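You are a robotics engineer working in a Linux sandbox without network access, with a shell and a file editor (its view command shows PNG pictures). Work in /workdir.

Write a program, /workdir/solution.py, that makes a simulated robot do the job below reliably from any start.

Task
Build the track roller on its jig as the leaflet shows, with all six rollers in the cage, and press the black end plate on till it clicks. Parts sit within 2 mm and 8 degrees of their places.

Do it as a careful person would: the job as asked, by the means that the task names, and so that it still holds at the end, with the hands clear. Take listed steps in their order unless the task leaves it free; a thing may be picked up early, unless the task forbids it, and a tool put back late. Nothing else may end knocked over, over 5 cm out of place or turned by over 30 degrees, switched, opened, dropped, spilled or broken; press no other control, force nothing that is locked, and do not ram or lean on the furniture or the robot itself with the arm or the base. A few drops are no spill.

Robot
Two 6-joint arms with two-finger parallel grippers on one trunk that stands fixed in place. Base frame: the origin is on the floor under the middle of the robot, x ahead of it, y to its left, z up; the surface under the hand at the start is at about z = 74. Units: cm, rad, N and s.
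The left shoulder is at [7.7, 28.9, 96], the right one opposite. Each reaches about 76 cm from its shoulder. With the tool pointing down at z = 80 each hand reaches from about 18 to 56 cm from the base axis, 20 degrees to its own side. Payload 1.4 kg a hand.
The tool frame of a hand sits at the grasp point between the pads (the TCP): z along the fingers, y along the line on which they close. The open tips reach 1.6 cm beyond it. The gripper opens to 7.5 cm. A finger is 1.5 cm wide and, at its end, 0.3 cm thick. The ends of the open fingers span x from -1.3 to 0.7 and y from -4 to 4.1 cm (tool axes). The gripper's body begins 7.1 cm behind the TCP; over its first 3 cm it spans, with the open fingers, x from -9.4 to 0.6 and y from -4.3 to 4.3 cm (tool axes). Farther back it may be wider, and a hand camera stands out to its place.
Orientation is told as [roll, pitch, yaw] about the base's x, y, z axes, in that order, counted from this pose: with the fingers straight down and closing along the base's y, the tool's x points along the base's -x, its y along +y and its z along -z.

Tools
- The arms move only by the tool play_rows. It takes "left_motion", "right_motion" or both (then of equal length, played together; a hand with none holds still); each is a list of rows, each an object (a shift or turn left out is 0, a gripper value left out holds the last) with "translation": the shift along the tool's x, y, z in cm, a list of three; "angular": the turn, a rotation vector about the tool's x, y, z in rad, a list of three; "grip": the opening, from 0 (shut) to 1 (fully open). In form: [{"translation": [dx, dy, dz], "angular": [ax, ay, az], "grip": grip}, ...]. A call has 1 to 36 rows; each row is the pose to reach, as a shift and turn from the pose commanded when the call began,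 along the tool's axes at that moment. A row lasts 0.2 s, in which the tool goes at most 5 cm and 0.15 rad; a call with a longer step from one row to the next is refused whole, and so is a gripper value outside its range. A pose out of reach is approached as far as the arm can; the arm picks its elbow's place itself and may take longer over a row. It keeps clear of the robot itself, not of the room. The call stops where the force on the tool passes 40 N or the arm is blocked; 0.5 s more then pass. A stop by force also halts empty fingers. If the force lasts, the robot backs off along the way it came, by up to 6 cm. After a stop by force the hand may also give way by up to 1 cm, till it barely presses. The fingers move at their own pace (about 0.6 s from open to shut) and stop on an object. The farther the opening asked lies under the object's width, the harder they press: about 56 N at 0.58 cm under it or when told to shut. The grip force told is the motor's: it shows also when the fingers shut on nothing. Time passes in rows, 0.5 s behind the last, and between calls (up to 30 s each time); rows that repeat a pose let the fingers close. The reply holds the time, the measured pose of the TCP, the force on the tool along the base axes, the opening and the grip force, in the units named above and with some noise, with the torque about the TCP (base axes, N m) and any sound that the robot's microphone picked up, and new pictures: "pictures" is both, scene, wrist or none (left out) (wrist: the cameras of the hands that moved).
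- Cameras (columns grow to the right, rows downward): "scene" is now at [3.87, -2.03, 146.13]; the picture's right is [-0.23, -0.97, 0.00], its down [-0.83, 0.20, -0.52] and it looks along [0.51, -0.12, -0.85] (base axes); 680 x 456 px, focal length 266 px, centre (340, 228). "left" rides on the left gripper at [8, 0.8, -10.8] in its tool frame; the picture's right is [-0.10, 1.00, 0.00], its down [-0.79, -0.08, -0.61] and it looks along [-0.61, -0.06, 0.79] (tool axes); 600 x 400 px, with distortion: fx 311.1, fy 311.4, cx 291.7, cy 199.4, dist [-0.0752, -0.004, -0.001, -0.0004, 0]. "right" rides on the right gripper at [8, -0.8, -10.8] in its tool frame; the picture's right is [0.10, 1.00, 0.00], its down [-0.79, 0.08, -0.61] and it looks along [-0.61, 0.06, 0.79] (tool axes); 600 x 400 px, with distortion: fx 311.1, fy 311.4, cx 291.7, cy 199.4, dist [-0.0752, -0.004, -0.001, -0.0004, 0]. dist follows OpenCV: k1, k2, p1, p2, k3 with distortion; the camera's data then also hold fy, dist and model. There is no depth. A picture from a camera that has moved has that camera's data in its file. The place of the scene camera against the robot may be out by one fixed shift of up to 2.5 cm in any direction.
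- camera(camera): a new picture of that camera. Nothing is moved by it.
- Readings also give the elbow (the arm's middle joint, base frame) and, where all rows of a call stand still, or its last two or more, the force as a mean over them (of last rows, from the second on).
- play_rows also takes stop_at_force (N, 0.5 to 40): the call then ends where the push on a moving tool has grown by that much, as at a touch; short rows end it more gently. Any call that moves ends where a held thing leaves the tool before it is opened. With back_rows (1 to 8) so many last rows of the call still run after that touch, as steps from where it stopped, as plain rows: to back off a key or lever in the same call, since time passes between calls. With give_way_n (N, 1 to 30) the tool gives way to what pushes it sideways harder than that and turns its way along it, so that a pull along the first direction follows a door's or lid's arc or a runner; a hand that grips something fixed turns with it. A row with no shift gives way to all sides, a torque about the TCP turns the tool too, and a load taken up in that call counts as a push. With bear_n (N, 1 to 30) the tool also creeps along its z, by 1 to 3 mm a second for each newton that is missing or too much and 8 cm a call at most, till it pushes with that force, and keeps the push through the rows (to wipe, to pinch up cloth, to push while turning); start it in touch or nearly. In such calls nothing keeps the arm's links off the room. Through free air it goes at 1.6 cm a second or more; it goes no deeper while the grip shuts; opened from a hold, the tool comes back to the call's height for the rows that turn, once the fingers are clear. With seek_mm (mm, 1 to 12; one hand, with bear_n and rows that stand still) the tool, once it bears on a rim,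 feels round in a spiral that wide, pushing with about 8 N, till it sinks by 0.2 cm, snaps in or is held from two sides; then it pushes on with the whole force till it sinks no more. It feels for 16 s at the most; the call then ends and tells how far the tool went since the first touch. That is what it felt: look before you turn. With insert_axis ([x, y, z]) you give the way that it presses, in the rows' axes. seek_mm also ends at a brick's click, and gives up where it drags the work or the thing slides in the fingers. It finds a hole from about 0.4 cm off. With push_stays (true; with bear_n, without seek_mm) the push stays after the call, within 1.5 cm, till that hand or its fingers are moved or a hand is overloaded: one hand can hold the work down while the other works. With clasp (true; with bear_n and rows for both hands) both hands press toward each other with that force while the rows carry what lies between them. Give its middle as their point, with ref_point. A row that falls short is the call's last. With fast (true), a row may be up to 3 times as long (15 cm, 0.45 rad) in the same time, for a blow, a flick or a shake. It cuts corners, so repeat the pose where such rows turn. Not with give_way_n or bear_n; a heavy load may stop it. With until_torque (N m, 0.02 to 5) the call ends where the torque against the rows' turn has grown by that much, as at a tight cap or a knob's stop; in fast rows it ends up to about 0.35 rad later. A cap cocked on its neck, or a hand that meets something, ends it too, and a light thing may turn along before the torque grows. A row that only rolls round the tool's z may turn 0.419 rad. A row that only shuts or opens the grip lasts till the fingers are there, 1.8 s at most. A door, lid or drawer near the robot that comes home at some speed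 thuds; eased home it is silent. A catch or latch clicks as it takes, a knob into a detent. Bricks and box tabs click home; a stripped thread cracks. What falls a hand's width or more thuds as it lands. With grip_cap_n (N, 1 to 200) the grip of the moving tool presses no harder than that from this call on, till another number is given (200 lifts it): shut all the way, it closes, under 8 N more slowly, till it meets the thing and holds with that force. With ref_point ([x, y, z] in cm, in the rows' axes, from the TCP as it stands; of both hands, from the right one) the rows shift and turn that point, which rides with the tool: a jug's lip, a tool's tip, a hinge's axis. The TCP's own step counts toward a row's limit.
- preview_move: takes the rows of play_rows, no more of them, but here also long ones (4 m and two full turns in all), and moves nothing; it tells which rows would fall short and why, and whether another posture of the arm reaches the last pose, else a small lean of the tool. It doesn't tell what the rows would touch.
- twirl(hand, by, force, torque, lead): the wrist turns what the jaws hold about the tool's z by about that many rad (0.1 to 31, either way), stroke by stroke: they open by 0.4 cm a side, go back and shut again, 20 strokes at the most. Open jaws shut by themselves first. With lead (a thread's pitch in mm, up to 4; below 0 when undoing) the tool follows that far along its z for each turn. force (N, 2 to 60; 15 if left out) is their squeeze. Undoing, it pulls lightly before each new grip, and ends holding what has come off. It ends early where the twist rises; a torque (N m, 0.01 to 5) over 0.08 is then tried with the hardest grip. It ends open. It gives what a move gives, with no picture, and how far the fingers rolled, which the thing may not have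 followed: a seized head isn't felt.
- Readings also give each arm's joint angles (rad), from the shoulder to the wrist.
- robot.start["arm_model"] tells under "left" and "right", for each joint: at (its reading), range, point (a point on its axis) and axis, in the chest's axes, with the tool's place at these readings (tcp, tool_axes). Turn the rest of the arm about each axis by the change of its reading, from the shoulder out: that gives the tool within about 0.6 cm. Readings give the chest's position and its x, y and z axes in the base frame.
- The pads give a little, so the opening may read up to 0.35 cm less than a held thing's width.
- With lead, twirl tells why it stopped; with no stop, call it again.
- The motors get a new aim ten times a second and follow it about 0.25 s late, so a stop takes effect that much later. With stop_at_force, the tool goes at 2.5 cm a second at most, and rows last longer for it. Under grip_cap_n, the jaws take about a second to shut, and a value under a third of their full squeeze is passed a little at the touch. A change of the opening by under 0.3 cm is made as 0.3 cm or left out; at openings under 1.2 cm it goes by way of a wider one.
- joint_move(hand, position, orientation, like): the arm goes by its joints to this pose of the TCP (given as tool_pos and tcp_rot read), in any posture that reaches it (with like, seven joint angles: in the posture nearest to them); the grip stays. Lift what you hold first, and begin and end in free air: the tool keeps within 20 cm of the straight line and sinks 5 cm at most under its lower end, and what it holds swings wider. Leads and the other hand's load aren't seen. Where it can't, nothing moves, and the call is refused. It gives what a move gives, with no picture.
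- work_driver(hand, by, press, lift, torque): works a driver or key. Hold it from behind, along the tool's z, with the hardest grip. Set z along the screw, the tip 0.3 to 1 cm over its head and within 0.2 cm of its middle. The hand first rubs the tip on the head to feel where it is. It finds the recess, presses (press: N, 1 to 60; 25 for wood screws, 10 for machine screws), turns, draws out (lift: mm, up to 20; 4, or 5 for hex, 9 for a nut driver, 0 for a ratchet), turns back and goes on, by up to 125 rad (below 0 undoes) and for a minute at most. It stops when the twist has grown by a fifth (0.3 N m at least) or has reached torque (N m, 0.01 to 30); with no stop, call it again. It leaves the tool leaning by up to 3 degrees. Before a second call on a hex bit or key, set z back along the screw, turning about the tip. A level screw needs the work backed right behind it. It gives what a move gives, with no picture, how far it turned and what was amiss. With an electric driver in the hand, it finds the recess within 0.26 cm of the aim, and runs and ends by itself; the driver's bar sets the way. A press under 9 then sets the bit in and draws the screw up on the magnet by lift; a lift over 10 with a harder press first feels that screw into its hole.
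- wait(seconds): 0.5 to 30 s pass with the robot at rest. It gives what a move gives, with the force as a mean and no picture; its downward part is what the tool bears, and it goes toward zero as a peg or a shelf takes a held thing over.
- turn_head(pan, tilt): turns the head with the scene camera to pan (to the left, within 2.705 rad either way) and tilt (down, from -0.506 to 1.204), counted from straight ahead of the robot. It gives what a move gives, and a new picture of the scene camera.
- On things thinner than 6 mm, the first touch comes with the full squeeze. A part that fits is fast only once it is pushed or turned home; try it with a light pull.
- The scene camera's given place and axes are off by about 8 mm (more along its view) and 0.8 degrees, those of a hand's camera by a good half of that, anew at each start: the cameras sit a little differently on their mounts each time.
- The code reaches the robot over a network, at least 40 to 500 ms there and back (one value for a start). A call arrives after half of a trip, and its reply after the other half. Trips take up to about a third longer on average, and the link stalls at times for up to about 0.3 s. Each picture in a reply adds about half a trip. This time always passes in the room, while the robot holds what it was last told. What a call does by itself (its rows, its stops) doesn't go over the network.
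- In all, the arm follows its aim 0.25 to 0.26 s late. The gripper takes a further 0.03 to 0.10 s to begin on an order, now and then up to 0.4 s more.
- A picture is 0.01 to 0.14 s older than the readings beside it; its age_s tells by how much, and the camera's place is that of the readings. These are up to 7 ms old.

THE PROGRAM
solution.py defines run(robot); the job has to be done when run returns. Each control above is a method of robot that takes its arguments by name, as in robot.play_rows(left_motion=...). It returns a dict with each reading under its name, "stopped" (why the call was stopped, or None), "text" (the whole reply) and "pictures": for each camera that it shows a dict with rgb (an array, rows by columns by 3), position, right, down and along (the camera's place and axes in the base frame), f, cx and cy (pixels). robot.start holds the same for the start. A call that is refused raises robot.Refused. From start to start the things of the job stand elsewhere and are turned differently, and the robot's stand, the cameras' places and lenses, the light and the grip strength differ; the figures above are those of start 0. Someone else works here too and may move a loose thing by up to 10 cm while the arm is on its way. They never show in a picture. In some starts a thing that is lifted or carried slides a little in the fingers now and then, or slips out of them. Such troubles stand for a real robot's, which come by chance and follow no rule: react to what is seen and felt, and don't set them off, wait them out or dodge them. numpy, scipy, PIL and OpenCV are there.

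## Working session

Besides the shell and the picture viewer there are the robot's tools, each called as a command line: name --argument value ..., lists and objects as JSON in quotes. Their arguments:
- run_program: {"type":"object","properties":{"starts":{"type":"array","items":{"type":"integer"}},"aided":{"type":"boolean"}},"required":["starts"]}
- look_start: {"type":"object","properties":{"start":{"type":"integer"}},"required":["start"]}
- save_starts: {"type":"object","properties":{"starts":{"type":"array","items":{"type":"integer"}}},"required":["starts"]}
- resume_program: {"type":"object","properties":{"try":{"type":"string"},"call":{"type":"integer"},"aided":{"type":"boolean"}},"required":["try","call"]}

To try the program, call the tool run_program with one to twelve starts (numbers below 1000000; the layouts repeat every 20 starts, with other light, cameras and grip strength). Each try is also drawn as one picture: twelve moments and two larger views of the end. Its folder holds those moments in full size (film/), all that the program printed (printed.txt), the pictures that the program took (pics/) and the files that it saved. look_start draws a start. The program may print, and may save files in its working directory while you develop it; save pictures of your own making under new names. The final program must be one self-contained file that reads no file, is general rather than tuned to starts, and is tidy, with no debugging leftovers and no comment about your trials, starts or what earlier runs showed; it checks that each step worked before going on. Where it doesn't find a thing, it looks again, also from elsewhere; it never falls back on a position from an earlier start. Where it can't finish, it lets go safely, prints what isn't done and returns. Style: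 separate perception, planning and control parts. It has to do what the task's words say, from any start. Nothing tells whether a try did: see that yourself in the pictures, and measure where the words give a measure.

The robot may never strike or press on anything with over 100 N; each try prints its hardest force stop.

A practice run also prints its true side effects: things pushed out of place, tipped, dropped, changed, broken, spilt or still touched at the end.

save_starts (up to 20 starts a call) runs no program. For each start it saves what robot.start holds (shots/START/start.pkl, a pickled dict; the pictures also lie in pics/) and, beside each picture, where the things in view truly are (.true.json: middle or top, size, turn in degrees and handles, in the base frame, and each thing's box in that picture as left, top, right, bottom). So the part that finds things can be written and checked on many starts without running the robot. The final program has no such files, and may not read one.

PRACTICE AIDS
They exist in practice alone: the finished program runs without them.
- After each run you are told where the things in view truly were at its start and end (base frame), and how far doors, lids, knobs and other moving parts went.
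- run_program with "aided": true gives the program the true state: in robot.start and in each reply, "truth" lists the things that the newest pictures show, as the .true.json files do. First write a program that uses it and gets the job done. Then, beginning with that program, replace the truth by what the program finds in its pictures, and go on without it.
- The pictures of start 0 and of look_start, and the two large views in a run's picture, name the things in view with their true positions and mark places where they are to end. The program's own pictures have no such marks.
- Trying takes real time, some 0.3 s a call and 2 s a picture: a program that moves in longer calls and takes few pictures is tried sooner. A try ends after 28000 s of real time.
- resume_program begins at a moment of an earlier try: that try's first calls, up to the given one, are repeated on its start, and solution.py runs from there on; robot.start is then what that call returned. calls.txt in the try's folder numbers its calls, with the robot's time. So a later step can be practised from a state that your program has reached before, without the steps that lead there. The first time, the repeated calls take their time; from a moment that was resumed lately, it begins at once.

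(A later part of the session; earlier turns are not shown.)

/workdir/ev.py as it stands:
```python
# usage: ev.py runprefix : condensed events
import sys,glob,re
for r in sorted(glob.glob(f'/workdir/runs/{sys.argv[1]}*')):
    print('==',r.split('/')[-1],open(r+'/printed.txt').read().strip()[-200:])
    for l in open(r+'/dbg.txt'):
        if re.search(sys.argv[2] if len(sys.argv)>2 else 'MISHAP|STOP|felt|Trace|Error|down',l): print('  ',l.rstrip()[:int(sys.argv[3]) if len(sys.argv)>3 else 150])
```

run_program --starts '[104,144,120,121,122,125,126,127,130,131]' --aided true

```text
start 104: the program ran to its end; ended at 1334 s after 487 calls; force stops 0; side effects: none; picture: runs/025_start104/film.png
truly, at the start (base frame, cm): flanged inner race middle [44.1, -28.2, 75.8], turned -156.0 degrees; brass cage middle [42.4, 4.7, 74.9], turned 153.0 degrees; steel tyre middle [33.3, 3.5, 75.2], turned 74.0 degrees; bearing roller middle [16.6, -13.6, 75.0], turned 175.0 degrees; bearing roller middle [51.2, -17.0, 75.0], turned 131.0 degrees; bearing roller middle [32.1, -27.2, 75.0], turned -135.0 degrees; bearing roller middle [50.4, -0.2, 75.0], turned 174.0 degrees; bearing roller middle [46.1, -20.5, 75.0], turned 173.0 degrees; bearing roller middle [24.6, 0.1, 75.0], turned -124.0 degrees; black end plate middle [45.3, -13.0, 74.4], turned -12.0 degrees; roller block middle [32.3, -20.0, 74.6], turned -90.0 degrees; green steel type middle [34.9, -35.3, 77.0], turned -90.0 degrees; purple steel type middle [39.7, -35.3, 77.0], turned -90.0 degrees; red steel type middle [34.9, -39.7, 77.0], turned 0.0 degrees; type block middle [37.3, -37.5, 75.1], turned -90.0 degrees; white steel type middle [39.7, -39.7, 77.0], turned -180.0 degrees
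truly, at the end (base frame, cm): flanged inner race middle [33.8, -6.5, 77.8], turned -118.0 degrees; brass cage middle [33.8, -6.5, 77.4], turned 150.0 degrees; steel tyre middle [33.8, -6.6, 77.7], turned 54.0 degrees; bearing roller middle [33.8, -8.2, 77.8], turned 93.0 degrees; bearing roller middle [32.3, -5.7, 77.8], turned -10.0 degrees; bearing roller middle [35.3, -7.3, 77.8], turned -72.0 degrees; bearing roller middle [32.4, -7.3, 77.8], turned 174.0 degrees; bearing roller middle [33.8, -4.8, 77.8], turned -28.0 degrees; bearing roller middle [35.3, -5.7, 77.8], turned -173.0 degrees; black end plate middle [33.8, -6.5, 79.3], turned 7.0 degrees; red hose plug middle [28.4, 41.9, 74.7], turned -180.0 degrees; red steel type middle [34.9, -39.7, 77.0], turned 0.0 degrees; green steel type middle [34.9, -35.3, 77.0], turned -90.0 degrees; green hose plug middle [23.9, 28.9, 74.7], turned -180.0 degrees; white steel type middle [39.7, -39.7, 77.0], turned -180.0 degrees; yellow hose plug middle [37.4, 39.9, 74.7], turned -180.0 degrees
The track roller is built.

start 144: the program ran to its end; ended at 1080 s after 376 calls; force stops 0; side effects: none; picture: runs/025_start144/film.png
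truly, at the start (base frame, cm): flanged inner race middle [44.1, -28.2, 75.8], turned -156.0 degrees; brass cage middle [42.4, 4.7, 74.9], turned 153.0 degrees; steel tyre middle [33.3, 3.6, 75.2], turned 74.0 degrees; bearing roller middle [51.2, -17.0, 75.0], turned 131.0 degrees; bearing roller middle [32.1, -27.1, 75.0], turned -135.0 degrees; bearing roller middle [50.4, -0.2, 75.0], turned 174.0 degrees; bearing roller middle [46.1, -20.5, 75.0], turned 173.0 degrees; bearing roller middle [24.6, 0.2, 75.0], turned -124.0 degrees; black end plate middle [45.3, -13.0, 74.4], turned -12.0 degrees; green steel type middle [34.9, -35.3, 77.0], turned -90.0 degrees; roller block middle [32.3, -20.0, 74.6], turned -90.0 degrees; purple steel type middle [39.7, -35.3, 77.0], turned -90.0 degrees; red steel type middle [34.9, -39.7, 77.0], turned 0.0 degrees; type block middle [37.3, -37.5, 75.1], turned -90.0 degrees; white steel type middle [39.7, -39.7, 77.0], turned -180.0 degrees; blue hose plug middle [32.9, 26.4, 74.7], turned -180.0 degrees
truly, at the end (base frame, cm): flanged inner race middle [31.1, -7.6, 77.9], turned -100.0 degrees; brass cage middle [42.4, 4.7, 74.9], turned 153.0 degrees; steel tyre middle [33.3, 3.6, 75.2], turned 74.0 degrees; bearing roller middle [51.2, -17.0, 75.0], turned 131.0 degrees; bearing roller middle [32.1, -27.1, 75.0], turned -135.0 degrees; bearing roller middle [50.4, -0.2, 75.0], turned 174.0 degrees; bearing roller middle [46.1, -20.5, 75.0], turned 173.0 degrees; bearing roller middle [24.6, 0.2, 75.0], turned -124.0 degrees; black end plate middle [45.3, -13.0, 74.4], turned -12.0 degrees; red hose plug middle [28.4, 41.9, 74.7], turned -180.0 degrees; red steel type middle [34.9, -39.7, 77.0], turned 0.0 degrees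; green steel type middle [34.9, -35.3, 77.0], turned -90.0 degrees; white steel type middle [39.7, -39.7, 77.0], turned -180.0 degrees; green hose plug middle [23.9, 28.9, 74.7], turned -180.0 degrees; type block middle [37.3, -37.5, 75.1], turned -90.0 degrees; yellow hose plug middle [37.4, 39.9, 74.7], turned -180.0 degrees
Not done: no inner race is to be found; not fitted: 1 x inner race, 1 x cage, 1 x tyre, 6 x roller, 1 x end plate.

start 120: the program ran to its end; ended at 1186 s after 460 calls; force stops 0; side effects: none; picture: runs/025_start120/film.png
truly, at the start (base frame, cm): flanged inner race middle [52.4, 16.5, 75.8], turned -125.0 degrees; brass cage middle [50.9, -0.3, 74.9], turned -179.0 degrees; steel tyre middle [56.6, -10.3, 75.2], turned 2.0 degrees; bearing roller middle [33.3, -2.2, 75.0], turned -107.0 degrees; bearing roller middle [56.3, 5.4, 75.0], turned 36.0 degrees; bearing roller middle [41.4, 8.9, 75.0], turned -5.0 degrees; bearing roller middle [26.9, -22.4, 75.0], turned -19.0 degrees; bearing roller middle [35.5, -10.6, 75.0], turned -127.0 degrees; black end plate middle [54.2, -20.5, 74.4], turned 48.0 degrees; red hose plug middle [38.4, 41.9, 74.7], turned -180.0 degrees; green hose plug middle [33.9, 28.9, 74.7], turned -180.0 degrees; yellow hose plug middle [47.4, 39.9, 74.7], turned -180.0 degrees; roller block middle [42.3, -20.0, 74.6], turned -90.0 degrees; blue hose plug middle [42.9, 26.4, 74.7], turned -180.0 degrees; green steel type middle [44.9, -35.3, 77.0], turned -90.0 degrees; red steel type middle [44.9, -39.7, 77.0], turned 0.0 degrees
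truly, at the end (base frame, cm): flanged inner race middle [43.8, -6.5, 77.8], turned -154.0 degrees; brass cage middle [43.8, -6.5, 77.4], turned 151.0 degrees; steel tyre middle [43.9, -6.5, 77.7], turned 13.0 degrees; bearing roller middle [45.3, -7.3, 77.8], turned 95.0 degrees; bearing roller middle [42.4, -7.4, 77.8], turned 28.0 degrees; bearing roller middle [42.4, -5.7, 77.8], turned -15.0 degrees; bearing roller middle [43.9, -8.2, 77.8], turned -148.0 degrees; bearing roller middle [43.8, -4.9, 77.8], turned -165.0 degrees; black end plate middle [43.8, -6.5, 79.3], turned 78.0 degrees; red hose plug middle [38.4, 41.9, 74.7], turned -180.0 degrees; red steel type middle [44.9, -39.7, 77.0], turned 0.0 degrees; green hose plug middle [33.9, 28.9, 74.7], turned -180.0 degrees; green steel type middle [44.9, -35.3, 77.0], turned -90.0 degrees; type block middle [47.3, -37.5, 75.1], turned -90.0 degrees; white steel type middle [49.7, -39.7, 77.0], turned -180.0 degrees; blue steel type middle [44.9, -66.3, 77.0], turned 0.0 degrees
The track roller is built.

start 121: the program ran to its end; ended at 1544 s after 525 calls; force stops 0; side effects: none; picture: runs/025_start121/film.png
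truly, at the start (base frame, cm): flanged inner race middle [32.2, 5.3, 75.8], turned -36.0 degrees; brass cage middle [52.5, -10.9, 74.9], turned 32.0 degrees; steel tyre middle [47.7, 15.3, 75.2], turned -150.0 degrees; bearing roller middle [51.0, -3.3, 75.0], turned 135.0 degrees; bearing roller middle [33.4, -10.2, 75.0], turned -81.0 degrees; bearing roller middle [41.1, 7.7, 75.0], turned -9.0 degrees; bearing roller middle [54.6, -2.1, 75.0], turned 38.0 degrees; bearing roller middle [28.4, 15.5, 75.0], turned -64.0 degrees; bearing roller middle [50.3, -22.8, 75.0], turned -50.0 degrees; black end plate middle [29.9, -19.7, 74.4], turned -41.0 degrees; roller block middle [42.3, -15.0, 74.6], turned -90.0 degrees; green steel type middle [44.9, -30.3, 77.0], turned -90.0 degrees; red steel type middle [44.9, -34.7, 77.0], turned 0.0 degrees; purple steel type middle [49.7, -30.3, 77.0], turned -90.0 degrees; type block middle [47.3, -32.5, 75.1], turned -90.0 degrees; white steel type middle [49.7, -34.7, 77.0], turned -180.0 degrees
truly, at the end (base frame, cm): flanged inner race middle [43.8, -1.5, 77.8], turned -132.0 degrees; steel tyre middle [43.8, -1.5, 77.7], turned -161.0 degrees; bearing roller middle [43.8, -3.3, 77.8], turned -107.0 degrees; black end plate middle [43.8, -1.5, 79.3], turned -151.0 degrees; red hose plug middle [38.4, 46.9, 74.7], turned -180.0 degrees; green hose plug middle [33.9, 33.9, 74.7], turned -180.0 degrees; red steel type middle [44.9, -34.7, 77.0], turned 0.0 degrees; blue steel type middle [44.9, -61.3, 77.0], turned 0.0 degrees; green steel type middle [44.9, -30.3, 77.0], turned -90.0 degrees; yellow hose plug middle [47.4, 44.9, 74.7], turned -180.0 degrees; orange steel type middle [44.9, -65.7, 77.0], turned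 -90.0 degrees; blue hose plug middle [42.9, 31.4, 74.7], turned -180.0 degrees; white steel type middle [49.7, -34.7, 77.0], turned -180.0 degrees; type block middle [47.3, -32.5, 75.1], turned -90.0 degrees; yellow steel type middle [49.7, -61.3, 77.0], turned -90.0 degrees; type block middle [47.3, -63.5, 75.1], turned -90.0 degrees
The track roller is built.

start 122: the program ran to its end; ended at 1339 s after 452 calls; force stops 0; side effects: none; picture: runs/025_start122/film.png
truly, at the start (base frame, cm): flanged inner race middle [23.1, -4.2, 75.8], turned 9.0 degrees; brass cage middle [27.1, 9.2, 74.9], turned 0.0 degrees; steel tyre middle [43.6, 14.6, 75.2], turned -7.0 degrees; bearing roller middle [50.3, 5.2, 75.0], turned -9.0 degrees; bearing roller middle [46.6, -4.9, 75.0], turned 47.0 degrees; bearing roller middle [45.8, -12.5, 75.0], turned 32.0 degrees; bearing roller middle [38.8, 5.4, 74.6], turned -12.0 degrees; bearing roller middle [40.1, -20.6, 75.0], turned 65.0 degrees; bearing roller middle [44.1, -23.7, 75.0], turned 18.0 degrees; black end plate middle [44.7, 1.2, 74.4], turned -108.0 degrees; green steel type middle [34.9, -30.3, 77.0], turned -90.0 degrees; roller block middle [32.3, -15.0, 74.6], turned -90.0 degrees; purple steel type middle [39.7, -30.3, 77.0], turned -90.0 degrees; red steel type middle [34.9, -34.7, 77.0], turned 0.0 degrees; type block middle [37.3, -32.5, 75.1], turned -90.0 degrees; white steel type middle [39.7, -34.7, 77.0], turned -180.0 degrees
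truly, at the end (base frame, cm): flanged inner race middle [33.8, -1.5, 77.8], turned 59.0 degrees; steel tyre middle [33.9, -1.5, 77.7], turned -36.0 degrees; black end plate middle [33.8, -1.5, 79.3], turned 152.0 degrees; red hose plug middle [28.4, 46.9, 74.7], turned -180.0 degrees; green hose plug middle [23.9, 33.9, 74.7], turned -180.0 degrees; red steel type middle [34.9, -34.7, 77.0], turned 0.0 degrees; blue steel type middle [34.9, -61.3, 77.0], turned 0.0 degrees; yellow hose plug middle [37.4, 44.9, 74.7], turned -180.0 degrees; green steel type middle [34.9, -30.3, 77.0], turned -90.0 degrees; white steel type middle [39.7, -34.7, 77.0], turned -180.0 degrees; orange steel type middle [34.9, -65.7, 77.0], turned -90.0 degrees; blue hose plug middle [32.9, 31.4, 74.7], turned -180.0 degrees; yellow steel type middle [39.7, -61.3, 77.0], turned -90.0 degrees; type block middle [37.3, -32.5, 75.1], turned -90.0 degrees; type block middle [37.3, -63.5, 75.1], turned -90.0 degrees; purple steel type middle [39.7, -30.3, 77.0], turned -90.0 degrees
The track roller is built.

start 125: the program ran to its end; ended at 1368 s after 491 calls; force stops 0; side effects: none; picture: runs/025_start125/film.png
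truly, at the start (base frame, cm): flanged inner race middle [29.8, 15.5, 75.8], turned 60.0 degrees; brass cage middle [51.2, 12.9, 74.9], turned 57.0 degrees; steel tyre middle [39.9, 27.2, 75.2], turned -58.0 degrees; bearing roller middle [26.6, -2.7, 75.0], turned 120.0 degrees; bearing roller middle [26.1, 7.1, 75.0], turned -175.0 degrees; bearing roller middle [59.1, -4.8, 75.0], turned 134.0 degrees; bearing roller middle [57.8, -10.6, 75.0], turned -77.0 degrees; bearing roller middle [50.5, -4.8, 75.0], turned -139.0 degrees; bearing roller middle [41.1, 17.6, 75.0], turned 157.0 degrees; black end plate middle [51.0, 2.3, 74.4], turned 7.0 degrees; blue hose plug middle [42.9, 36.4, 74.7], turned -180.0 degrees; green hose plug middle [33.9, 38.9, 74.7], turned -180.0 degrees; red steel type middle [44.9, -29.7, 77.0], turned 0.0 degrees; blue steel type middle [44.9, -56.3, 77.0], turned 0.0 degrees; green steel type middle [44.9, -25.3, 77.0], turned -90.0 degrees; white steel type middle [49.7, -29.7, 77.0], turned -180.0 degrees
truly, at the end (base frame, cm): flanged inner race middle [43.8, 3.5, 77.8], turned 120.0 degrees; steel tyre middle [43.9, 3.6, 77.7], turned -36.0 degrees; black end plate middle [43.8, 3.5, 79.3], turned 17.0 degrees; green hose plug middle [33.9, 38.9, 74.7], turned -180.0 degrees; red hose plug middle [38.4, 51.9, 74.7], turned -180.0 degrees; blue steel type middle [44.9, -56.3, 77.0], turned 0.0 degrees; orange steel type middle [44.9, -60.7, 77.0], turned -90.0 degrees; blue hose plug middle [42.9, 36.4, 74.7], turned -180.0 degrees; yellow hose plug middle [47.4, 49.9, 74.7], turned -180.0 degrees; red steel type middle [44.9, -29.7, 77.0], turned 0.0 degrees; type block middle [47.3, -58.5, 75.1], turned -90.0 degrees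; yellow steel type middle [49.7, -56.3, 77.0], turned -90.0 degrees; green steel type middle [44.9, -25.3, 77.0], turned -90.0 degrees; white steel type middle [49.7, -29.7, 77.0], turned -180.0 degrees; type block middle [47.3, -27.5, 75.1], turned -90.0 degrees; brass wedge middle [55.8, -48.0, 77.2], turned -90.0 degrees
The track roller is built.

start 126: the program ran to its end; ended at 1235 s after 449 calls; force stops 0; side effects: none; picture: runs/025_start126/film.png
truly, at the start (base frame, cm): flanged inner race middle [34.2, 4.6, 75.8], turned -137.0 degrees; brass cage middle [19.9, 2.6, 74.9], turned 46.0 degrees; steel tyre middle [41.7, -15.4, 75.2], turned -160.0 degrees; bearing roller middle [40.6, -25.0, 75.0], turned -15.0 degrees; bearing roller middle [23.6, -37.0, 75.0], turned -79.0 degrees; bearing roller middle [41.4, 2.9, 75.0], turned -12.0 degrees; bearing roller middle [48.6, 1.1, 75.0], turned -42.0 degrees; bearing roller middle [21.7, -21.5, 75.0], turned 40.0 degrees; bearing roller middle [41.5, -34.2, 75.0], turned -81.0 degrees; black end plate middle [47.3, -23.7, 74.4], turned 98.0 degrees; red hose plug middle [28.4, 36.9, 74.7], turned -180.0 degrees; yellow hose plug middle [37.4, 34.9, 74.7], turned -180.0 degrees; green steel type middle [34.9, -40.3, 77.0], turned -90.0 degrees; roller block middle [32.3, -25.0, 74.6], turned -90.0 degrees; green hose plug middle [23.9, 23.9, 74.7], turned -180.0 degrees; blue hose plug middle [32.9, 21.4, 74.7], turned -180.0 degrees
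truly, at the end (base frame, cm): flanged inner race middle [33.8, -11.5, 77.8], turned -155.0 degrees; brass cage middle [33.8, -11.5, 77.4], turned 28.0 degrees; steel tyre middle [33.8, -11.5, 77.7], turned -103.0 degrees; bearing roller middle [32.4, -10.6, 77.8], turned 148.0 degrees; black end plate middle [33.8, -11.5, 79.3], turned 148.0 degrees; red steel type middle [34.9, -44.7, 77.0], turned 0.0 degrees; green steel type middle [34.9, -40.3, 77.0], turned -90.0 degrees; red hose plug middle [28.4, 36.9, 74.7], turned -180.0 degrees; white steel type middle [39.7, -44.7, 77.0], turned -180.0 degrees; type block middle [37.3, -42.5, 75.1], turned -90.0 degrees; purple steel type middle [39.7, -40.3, 77.0], turned -90.0 degrees; yellow hose plug middle [37.4, 34.9, 74.7], turned -180.0 degrees; green hose plug middle [23.9, 23.9, 74.7], turned -180.0 degrees; roller block middle [32.3, -25.0, 74.6], turned -90.0 degrees; blue steel type middle [34.9, -71.3, 77.0], turned 0.0 degrees; brass wedge middle [45.8, -63.0, 77.2], turned -90.0 degrees
The track roller is built.

start 127: the program ran to its end; ended at 1396 s after 509 calls; force stops 0; side effects: none; picture: runs/025_start127/film.png
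truly, at the start (base frame, cm): flanged inner race middle [30.6, 2.8, 75.8], turned -67.0 degrees; brass cage middle [32.7, 14.1, 74.9], turned -91.0 degrees; steel tyre middle [44.4, 26.5, 75.2], turned -64.0 degrees; bearing roller middle [37.6, 6.3, 75.8], turned -151.0 degrees; bearing roller middle [42.0, 2.2, 75.8], turned -124.0 degrees; bearing roller middle [23.6, 12.9, 75.0], turned -15.0 degrees; bearing roller middle [48.9, -17.1, 75.0], turned 110.0 degrees; bearing roller middle [44.1, 8.3, 75.0], turned 52.0 degrees; bearing roller middle [52.5, -0.2, 75.0], turned 156.0 degrees; black end plate middle [50.1, -7.3, 74.4], turned -59.0 degrees; roller block middle [37.3, -10.0, 74.6], turned -90.0 degrees; green steel type middle [39.9, -25.3, 77.0], turned -90.0 degrees; purple steel type middle [44.7, -25.3, 77.0], turned -90.0 degrees; red steel type middle [39.9, -29.7, 77.0], turned 0.0 degrees; blue hose plug middle [37.9, 36.4, 74.7], turned -180.0 degrees; type block middle [42.3, -27.5, 75.1], turned -90.0 degrees
truly, at the end (base frame, cm): flanged inner race middle [38.8, 3.5, 77.8], turned -97.0 degrees; brass cage middle [38.9, 3.5, 77.4], turned -90.0 degrees; steel tyre middle [38.9, 3.5, 77.7], turned -124.0 degrees; bearing roller middle [38.8, 1.8, 77.8], turned 120.0 degrees; bearing roller middle [40.4, 4.4, 77.8], turned 16.0 degrees; bearing roller middle [40.4, 2.7, 77.8], turned 34.0 degrees; bearing roller middle [38.9, 5.2, 77.8], turned 170.0 degrees; bearing roller middle [37.4, 2.7, 77.8], turned -90.0 degrees; bearing roller middle [37.4, 4.3, 77.8], turned 159.0 degrees; black end plate middle [38.8, 3.5, 79.3], turned -39.0 degrees; green hose plug middle [28.9, 38.9, 74.7], turned -180.0 degrees; red hose plug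 middle [33.4, 51.9, 74.7], turned -180.0 degrees; blue steel type middle [39.9, -56.3, 77.0], turned 0.0 degrees; orange steel type middle [39.9, -60.7, 77.0], turned -90.0 degrees; blue hose plug middle [37.9, 36.4, 74.7], turned -180.0 degrees; yellow hose plug middle [42.4, 49.9, 74.7], turned -180.0 degrees
The track roller is built.

start 130: the program ran to its end; ended at 1597 s after 543 calls; force stops 0; side effects: none; picture: runs/025_start130/film.png
truly, at the start (base frame, cm): flanged inner race middle [56.7, 12.2, 75.8], turned 175.0 degrees; brass cage middle [30.5, 23.9, 74.9], turned -51.0 degrees; steel tyre middle [49.8, 21.0, 75.2], turned -103.0 degrees; bearing roller middle [26.3, 10.5, 75.0], turned -31.0 degrees; bearing roller middle [41.9, 27.3, 75.0], turned 70.0 degrees; bearing roller middle [46.5, 9.8, 75.8], turned 39.0 degrees; bearing roller middle [39.3, 5.2, 75.8], turned 36.0 degrees; bearing roller middle [35.1, 5.7, 75.0], turned 13.0 degrees; bearing roller middle [37.2, -18.0, 75.0], turned 86.0 degrees; black end plate middle [31.1, -2.8, 74.4], turned -139.0 degrees; roller block middle [42.3, -5.0, 74.6], turned -90.0 degrees; green steel type middle [44.9, -20.3, 77.0], turned -90.0 degrees; red steel type middle [44.9, -24.7, 77.0], turned 0.0 degrees; purple steel type middle [49.7, -20.3, 77.0], turned -90.0 degrees; type block middle [47.3, -22.5, 75.1], turned -90.0 degrees; white steel type middle [49.7, -24.7, 77.0], turned -180.0 degrees
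truly, at the end (base frame, cm): flanged inner race middle [43.8, 8.5, 77.8], turned 164.0 degrees; steel tyre middle [43.8, 8.5, 77.7], turned -73.0 degrees; black end plate middle [43.8, 8.5, 79.3], turned -169.0 degrees; green hose plug middle [33.9, 43.9, 74.7], turned -180.0 degrees; red hose plug middle [38.4, 56.9, 74.7], turned -180.0 degrees; blue steel type middle [44.9, -51.3, 77.0], turned 0.0 degrees; blue hose plug middle [42.9, 41.4, 74.7], turned -180.0 degrees; orange steel type middle [44.9, -55.7, 77.0], turned -90.0 degrees; type block middle [47.3, -53.5, 75.1], turned -90.0 degrees; yellow hose plug middle [47.4, 54.9, 74.7], turned -180.0 degrees; yellow steel type middle [49.7, -51.3, 77.0], turned -90.0 degrees; red steel type middle [44.9, -24.7, 77.0], turned 0.0 degrees; green steel type middle [44.9, -20.3, 77.0], turned -90.0 degrees; brass wedge middle [55.8, -43.0, 77.2], turned -90.0 degrees
The track roller is built.

start 131: the program ran to its end; ended at 1202 s after 483 calls; force stops 0; side effects: none; picture: runs/025_start131/film.png
truly, at the start (base frame, cm): flanged inner race middle [39.7, 21.0, 75.8], turned -175.0 degrees; brass cage middle [57.7, 30.1, 74.9], turned 154.0 degrees; steel tyre middle [48.8, 26.0, 75.2], turned 170.0 degrees; bearing roller middle [35.6, 6.7, 75.0], turned 14.0 degrees; bearing roller middle [44.2, 5.4, 75.8], turned -28.0 degrees; bearing roller middle [58.5, 17.9, 75.0], turned -153.0 degrees; bearing roller middle [34.1, 10.2, 75.0], turned -95.0 degrees; bearing roller middle [51.2, 15.7, 75.0], turned 144.0 degrees; bearing roller middle [52.9, 8.6, 75.0], turned -52.0 degrees; black end plate middle [53.6, 1.8, 74.4], turned 159.0 degrees; red steel type middle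 [44.9, -24.7, 77.0], turned 0.0 degrees; orange steel type middle [44.9, -55.7, 77.0], turned -90.0 degrees; type block middle [47.3, -53.5, 75.1], turned -90.0 degrees; green steel type middle [44.9, -20.3, 77.0], turned -90.0 degrees; white steel type middle [49.7, -24.7, 77.0], turned -180.0 degrees; brass wedge middle [55.8, -43.0, 77.2], turned -90.0 degrees
truly, at the end (base frame, cm): flanged inner race middle [43.8, 8.5, 77.8], turned 175.0 degrees; steel tyre middle [43.9, 8.5, 77.7], turned 116.0 degrees; black end plate middle [43.8, 8.5, 79.3], turned 149.0 degrees; green hose plug middle [33.9, 43.9, 74.7], turned -180.0 degrees; red hose plug middle [38.4, 56.9, 74.7], turned -180.0 degrees; blue steel type middle [44.9, -51.3, 77.0], turned 0.0 degrees; blue hose plug middle [42.9, 41.4, 74.7], turned -180.0 degrees; orange steel type middle [44.9, -55.7, 77.0], turned -90.0 degrees; type block middle [47.3, -53.5, 75.1], turned -90.0 degrees; yellow hose plug middle [47.4, 54.9, 74.7], turned -180.0 degrees; yellow steel type middle [49.7, -51.3, 77.0], turned -90.0 degrees; red steel type middle [44.9, -24.7, 77.0], turned 0.0 degrees
The track roller is built.
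```

```bash
cd /workdir; python ev.py 025 'MISHAP|STOP|felt|Trace|Error|caught [1-9]|caught 0.[2-9]' | sed 's/The track roller is built.//'; head -60 runs/025_start144/dbg.txt | cut -c1-120
```

```text
== 025_start104 
   342 MISHAP the left arm was stopped: out of reach
== 025_start120 
   377   felt -0.50 [1.5 0.8 4.8]
== 025_start121 
   372   felt -9.85 [0.0 -1.8 3.9]
   418   felt 0.66 [1.5 0.8 4.9]
   429   felt 0.55 [1.7 0.9 4.9]
== 025_start122 
== 025_start125 
   303   felt 0.68 [1.5 0.9 4.9]
   385   felt 0.16 [1.3 -0.7 4.9]
   423 STOPPED stopped in row 6 (left hand): the held thing left the tool; the commanded pose is now the measured one
   423 MISHAP the end plate left the fingers
== 025_start126 
== 025_start127 
== 025_start130 
== 025_start131 
   370   felt 0.84 [-1.4 0.9 4.9]
== 025_start144 Not done: no inner race is to be found; not fitted: 1 x inner race, 1 x cage, 1 x tyre, 6 x roller, 1 x end plate.
   85 STOPPED stopped in row 6 (right hand): the held thing left the tool; the commanded pose is now the measured one
   85 MISHAP the inner race left the fingers
   204 MISHAP the left arm was stopped: out of reach
   208 MISHAP the left arm was stopped: out of reach
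   214 MISHAP the left arm was stopped: out of reach
34 calibrated right 10 [0.3 0.6 0.6 0.4 0.4 0.1]
66 calibrated left 10 [0.3 0.4 0.3 0.3 0.3 0.1]
71 recognise inner race [47.0 -27.6 74.0] 0.99 [[1.00 [0.0 -0.6 0.0]]]
71 locate inner race 0.99 1.00 [-0.2 1.9 -0.0]
71 TAKE inner race [47.0 -28.0 74.0] right 1.00 [0.0 8.0] [40.0 8.0]
75 locate inner race 0.91 0.92 [-1.0 -0.8 -0.0]
75   off [2.5 0.6 4.8]
77 locate inner race 0.88 0.93 [0.1 0.2 -0.0]
77   off [-0.6 -0.5 -0.0]
79   shut 2.02 [0.1 -0.4 -0.4]
80 load 0.91 0.79 [-0.4 0.1 -0.1 -0.3 -0.0 -0.0]
84 jig 0.85 0.61 [-0.1 0.3 -0.3 0.4 -0.1 -0.1]
84 load 0.75 0.79 [0.1 -0.1 -0.4 -0.3 0.6 0.0]
84 jig 0.86 0.61 [-0.1 0.2 -0.3 0.4 -0.1 -0.1]
84   off [-2.3 -0.9 31.7]
85 STOPPED stopped in row 6 (right hand): the held thing left the tool; the commanded pose is now the measured one
85 MISHAP the inner race left the fingers
90 jig 0.78 0.96 [-1.2 -0.4 0.0 -0.1 0.4 -0.0]
90 jig 0.79 0.96 [-0.7 -0.3 0.0 -0.1 0.3 -0.0]
90 work inner race 0.00 0.17 1.00 [0.8 -0.5 -1.5 0.1 1.0 0.0]
90 work inner race 1.14 0.29 1.00 [1.2 0.1 7.6 0.1 3.2 0.0]
90 work inner race 1.90 0.20 1.00 [1.4 0.5 18.7 -0.0 2.1 0.0]
95 jig 0.80 1.00 [0.4 0.7 -0.5 -0.1 0.2 0.1]
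95 jig 0.80 1.00 [0.2 0.6 -0.4 -0.1 0.2 0.1]
95 work inner race 0.00 0.35 1.00 [0.3 0.3 -0.5 0.1 -0.2 -0.0]
95 work inner race 1.14 0.27 1.00 [0.6 -1.4 10.4 0.2 2.7 -0.0]
95 work inner race 1.90 0.34 1.00 [-1.5 -1.3 19.5 4.0 -1.3 -0.0]
99 jig 0.77 0.88 [-0.7 -0.6 0.7 -0.1 0.2 -0.1]
99 jig 0.77 0.88 [-0.5 -0.4 0.6 -0.1 0.2 -0.1]
99 work inner race 0.00 0.24 0.94 [-0.7 -0.6 -0.0 0.9 1.2 0.0]
99 work inner race 1.14 0.19 0.94 [-1.1 -0.1 10.7 0.8 -0.6 0.0]
99 work inner race 1.90 0.22 0.93 [-1.5 0.9 20.2 -0.6 -1.5 0.0]
103 jig 0.81 0.97 [-0.6 -0.2 -0.1 -0.2 0.3 0.0]
103 recognise inner race [36.5 -6.3 74.8] 1.00 []
109 jig 0.70 0.73 [0.6 -2.5 -0.2 -0.2 -0.2 0.0]
125 jig 0.78 0.64 [-0.5 0.9 0.8 0.1 0.3 -0.1]
138 jig 0.97 0.53 [0.1 0.5 1.0 -0.0 0.1 -0.0]
142 jig 0.82 0.98 [-0.8 0.5 0.9 0.4 0.7 -0.0]
200 recognise inner race [48.6 24.0 74.0] 0.89 [[0.61 [0.8 0.2 0.0]]]
200 locate inner race 0.23 1.00 [-5.7 -1.0 -0.0]
204 MISHAP the left arm was stopped: out of reach
208 MISHAP the left arm was stopped: out of reach
214 MISHAP the left arm was stopped: out of reach
221 recognise inner race [19.0 40.8 74.0] 0.87 []
226 recognise inner race [19.4 -42.0 74.0] 0.85 []
232 recognise inner race [48.2 29.2 74.0] 0.77 []
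245 jig 0.69 0.82 [-2.8 0.7 -0.0 0.1 -0.0 -0.1]
253 jig 0.76 0.80 [-1.1 -0.7 0.2 -0.2 -0.0 0.1]
257 jig 0.81 0.68 [-0.8 1.7 -2.4 0.2 0.3 -0.1]
266 jig 0.97 0.54 [0.1 0.4 0.7 -0.1 0.1 0.0]
270 jig 0.82 0.98 [-0.6 0.4 0.7 0.3 0.7 -0.1]
328 recognise inner race [19.0 41.2 74.0] 0.86 []
333 recognise inner race [19.4 -42.4 74.0] 0.86 []
338 recognise inner race [48.2 34.0 74.0] 0.51 []
343 recognise inner race [48.6 24.0 74.0] 0.80 []
347 jig 0.81 0.78 [-1.9 1.7 -3.7 -0.1 -0.0 0.1]
347 recognise inner race [48.6 30.4 74.0] 0.77 []
351 recognise inner race [54.4 22.8 74.0] 0.68 [[0.85 [-1.2 1.2 0.0]]]
351 locate inner race 0.22 1.00 [0.1 2.3 -0.0]
356 recognise inner race [46.8 34.8 74.0] 0.67 []
```

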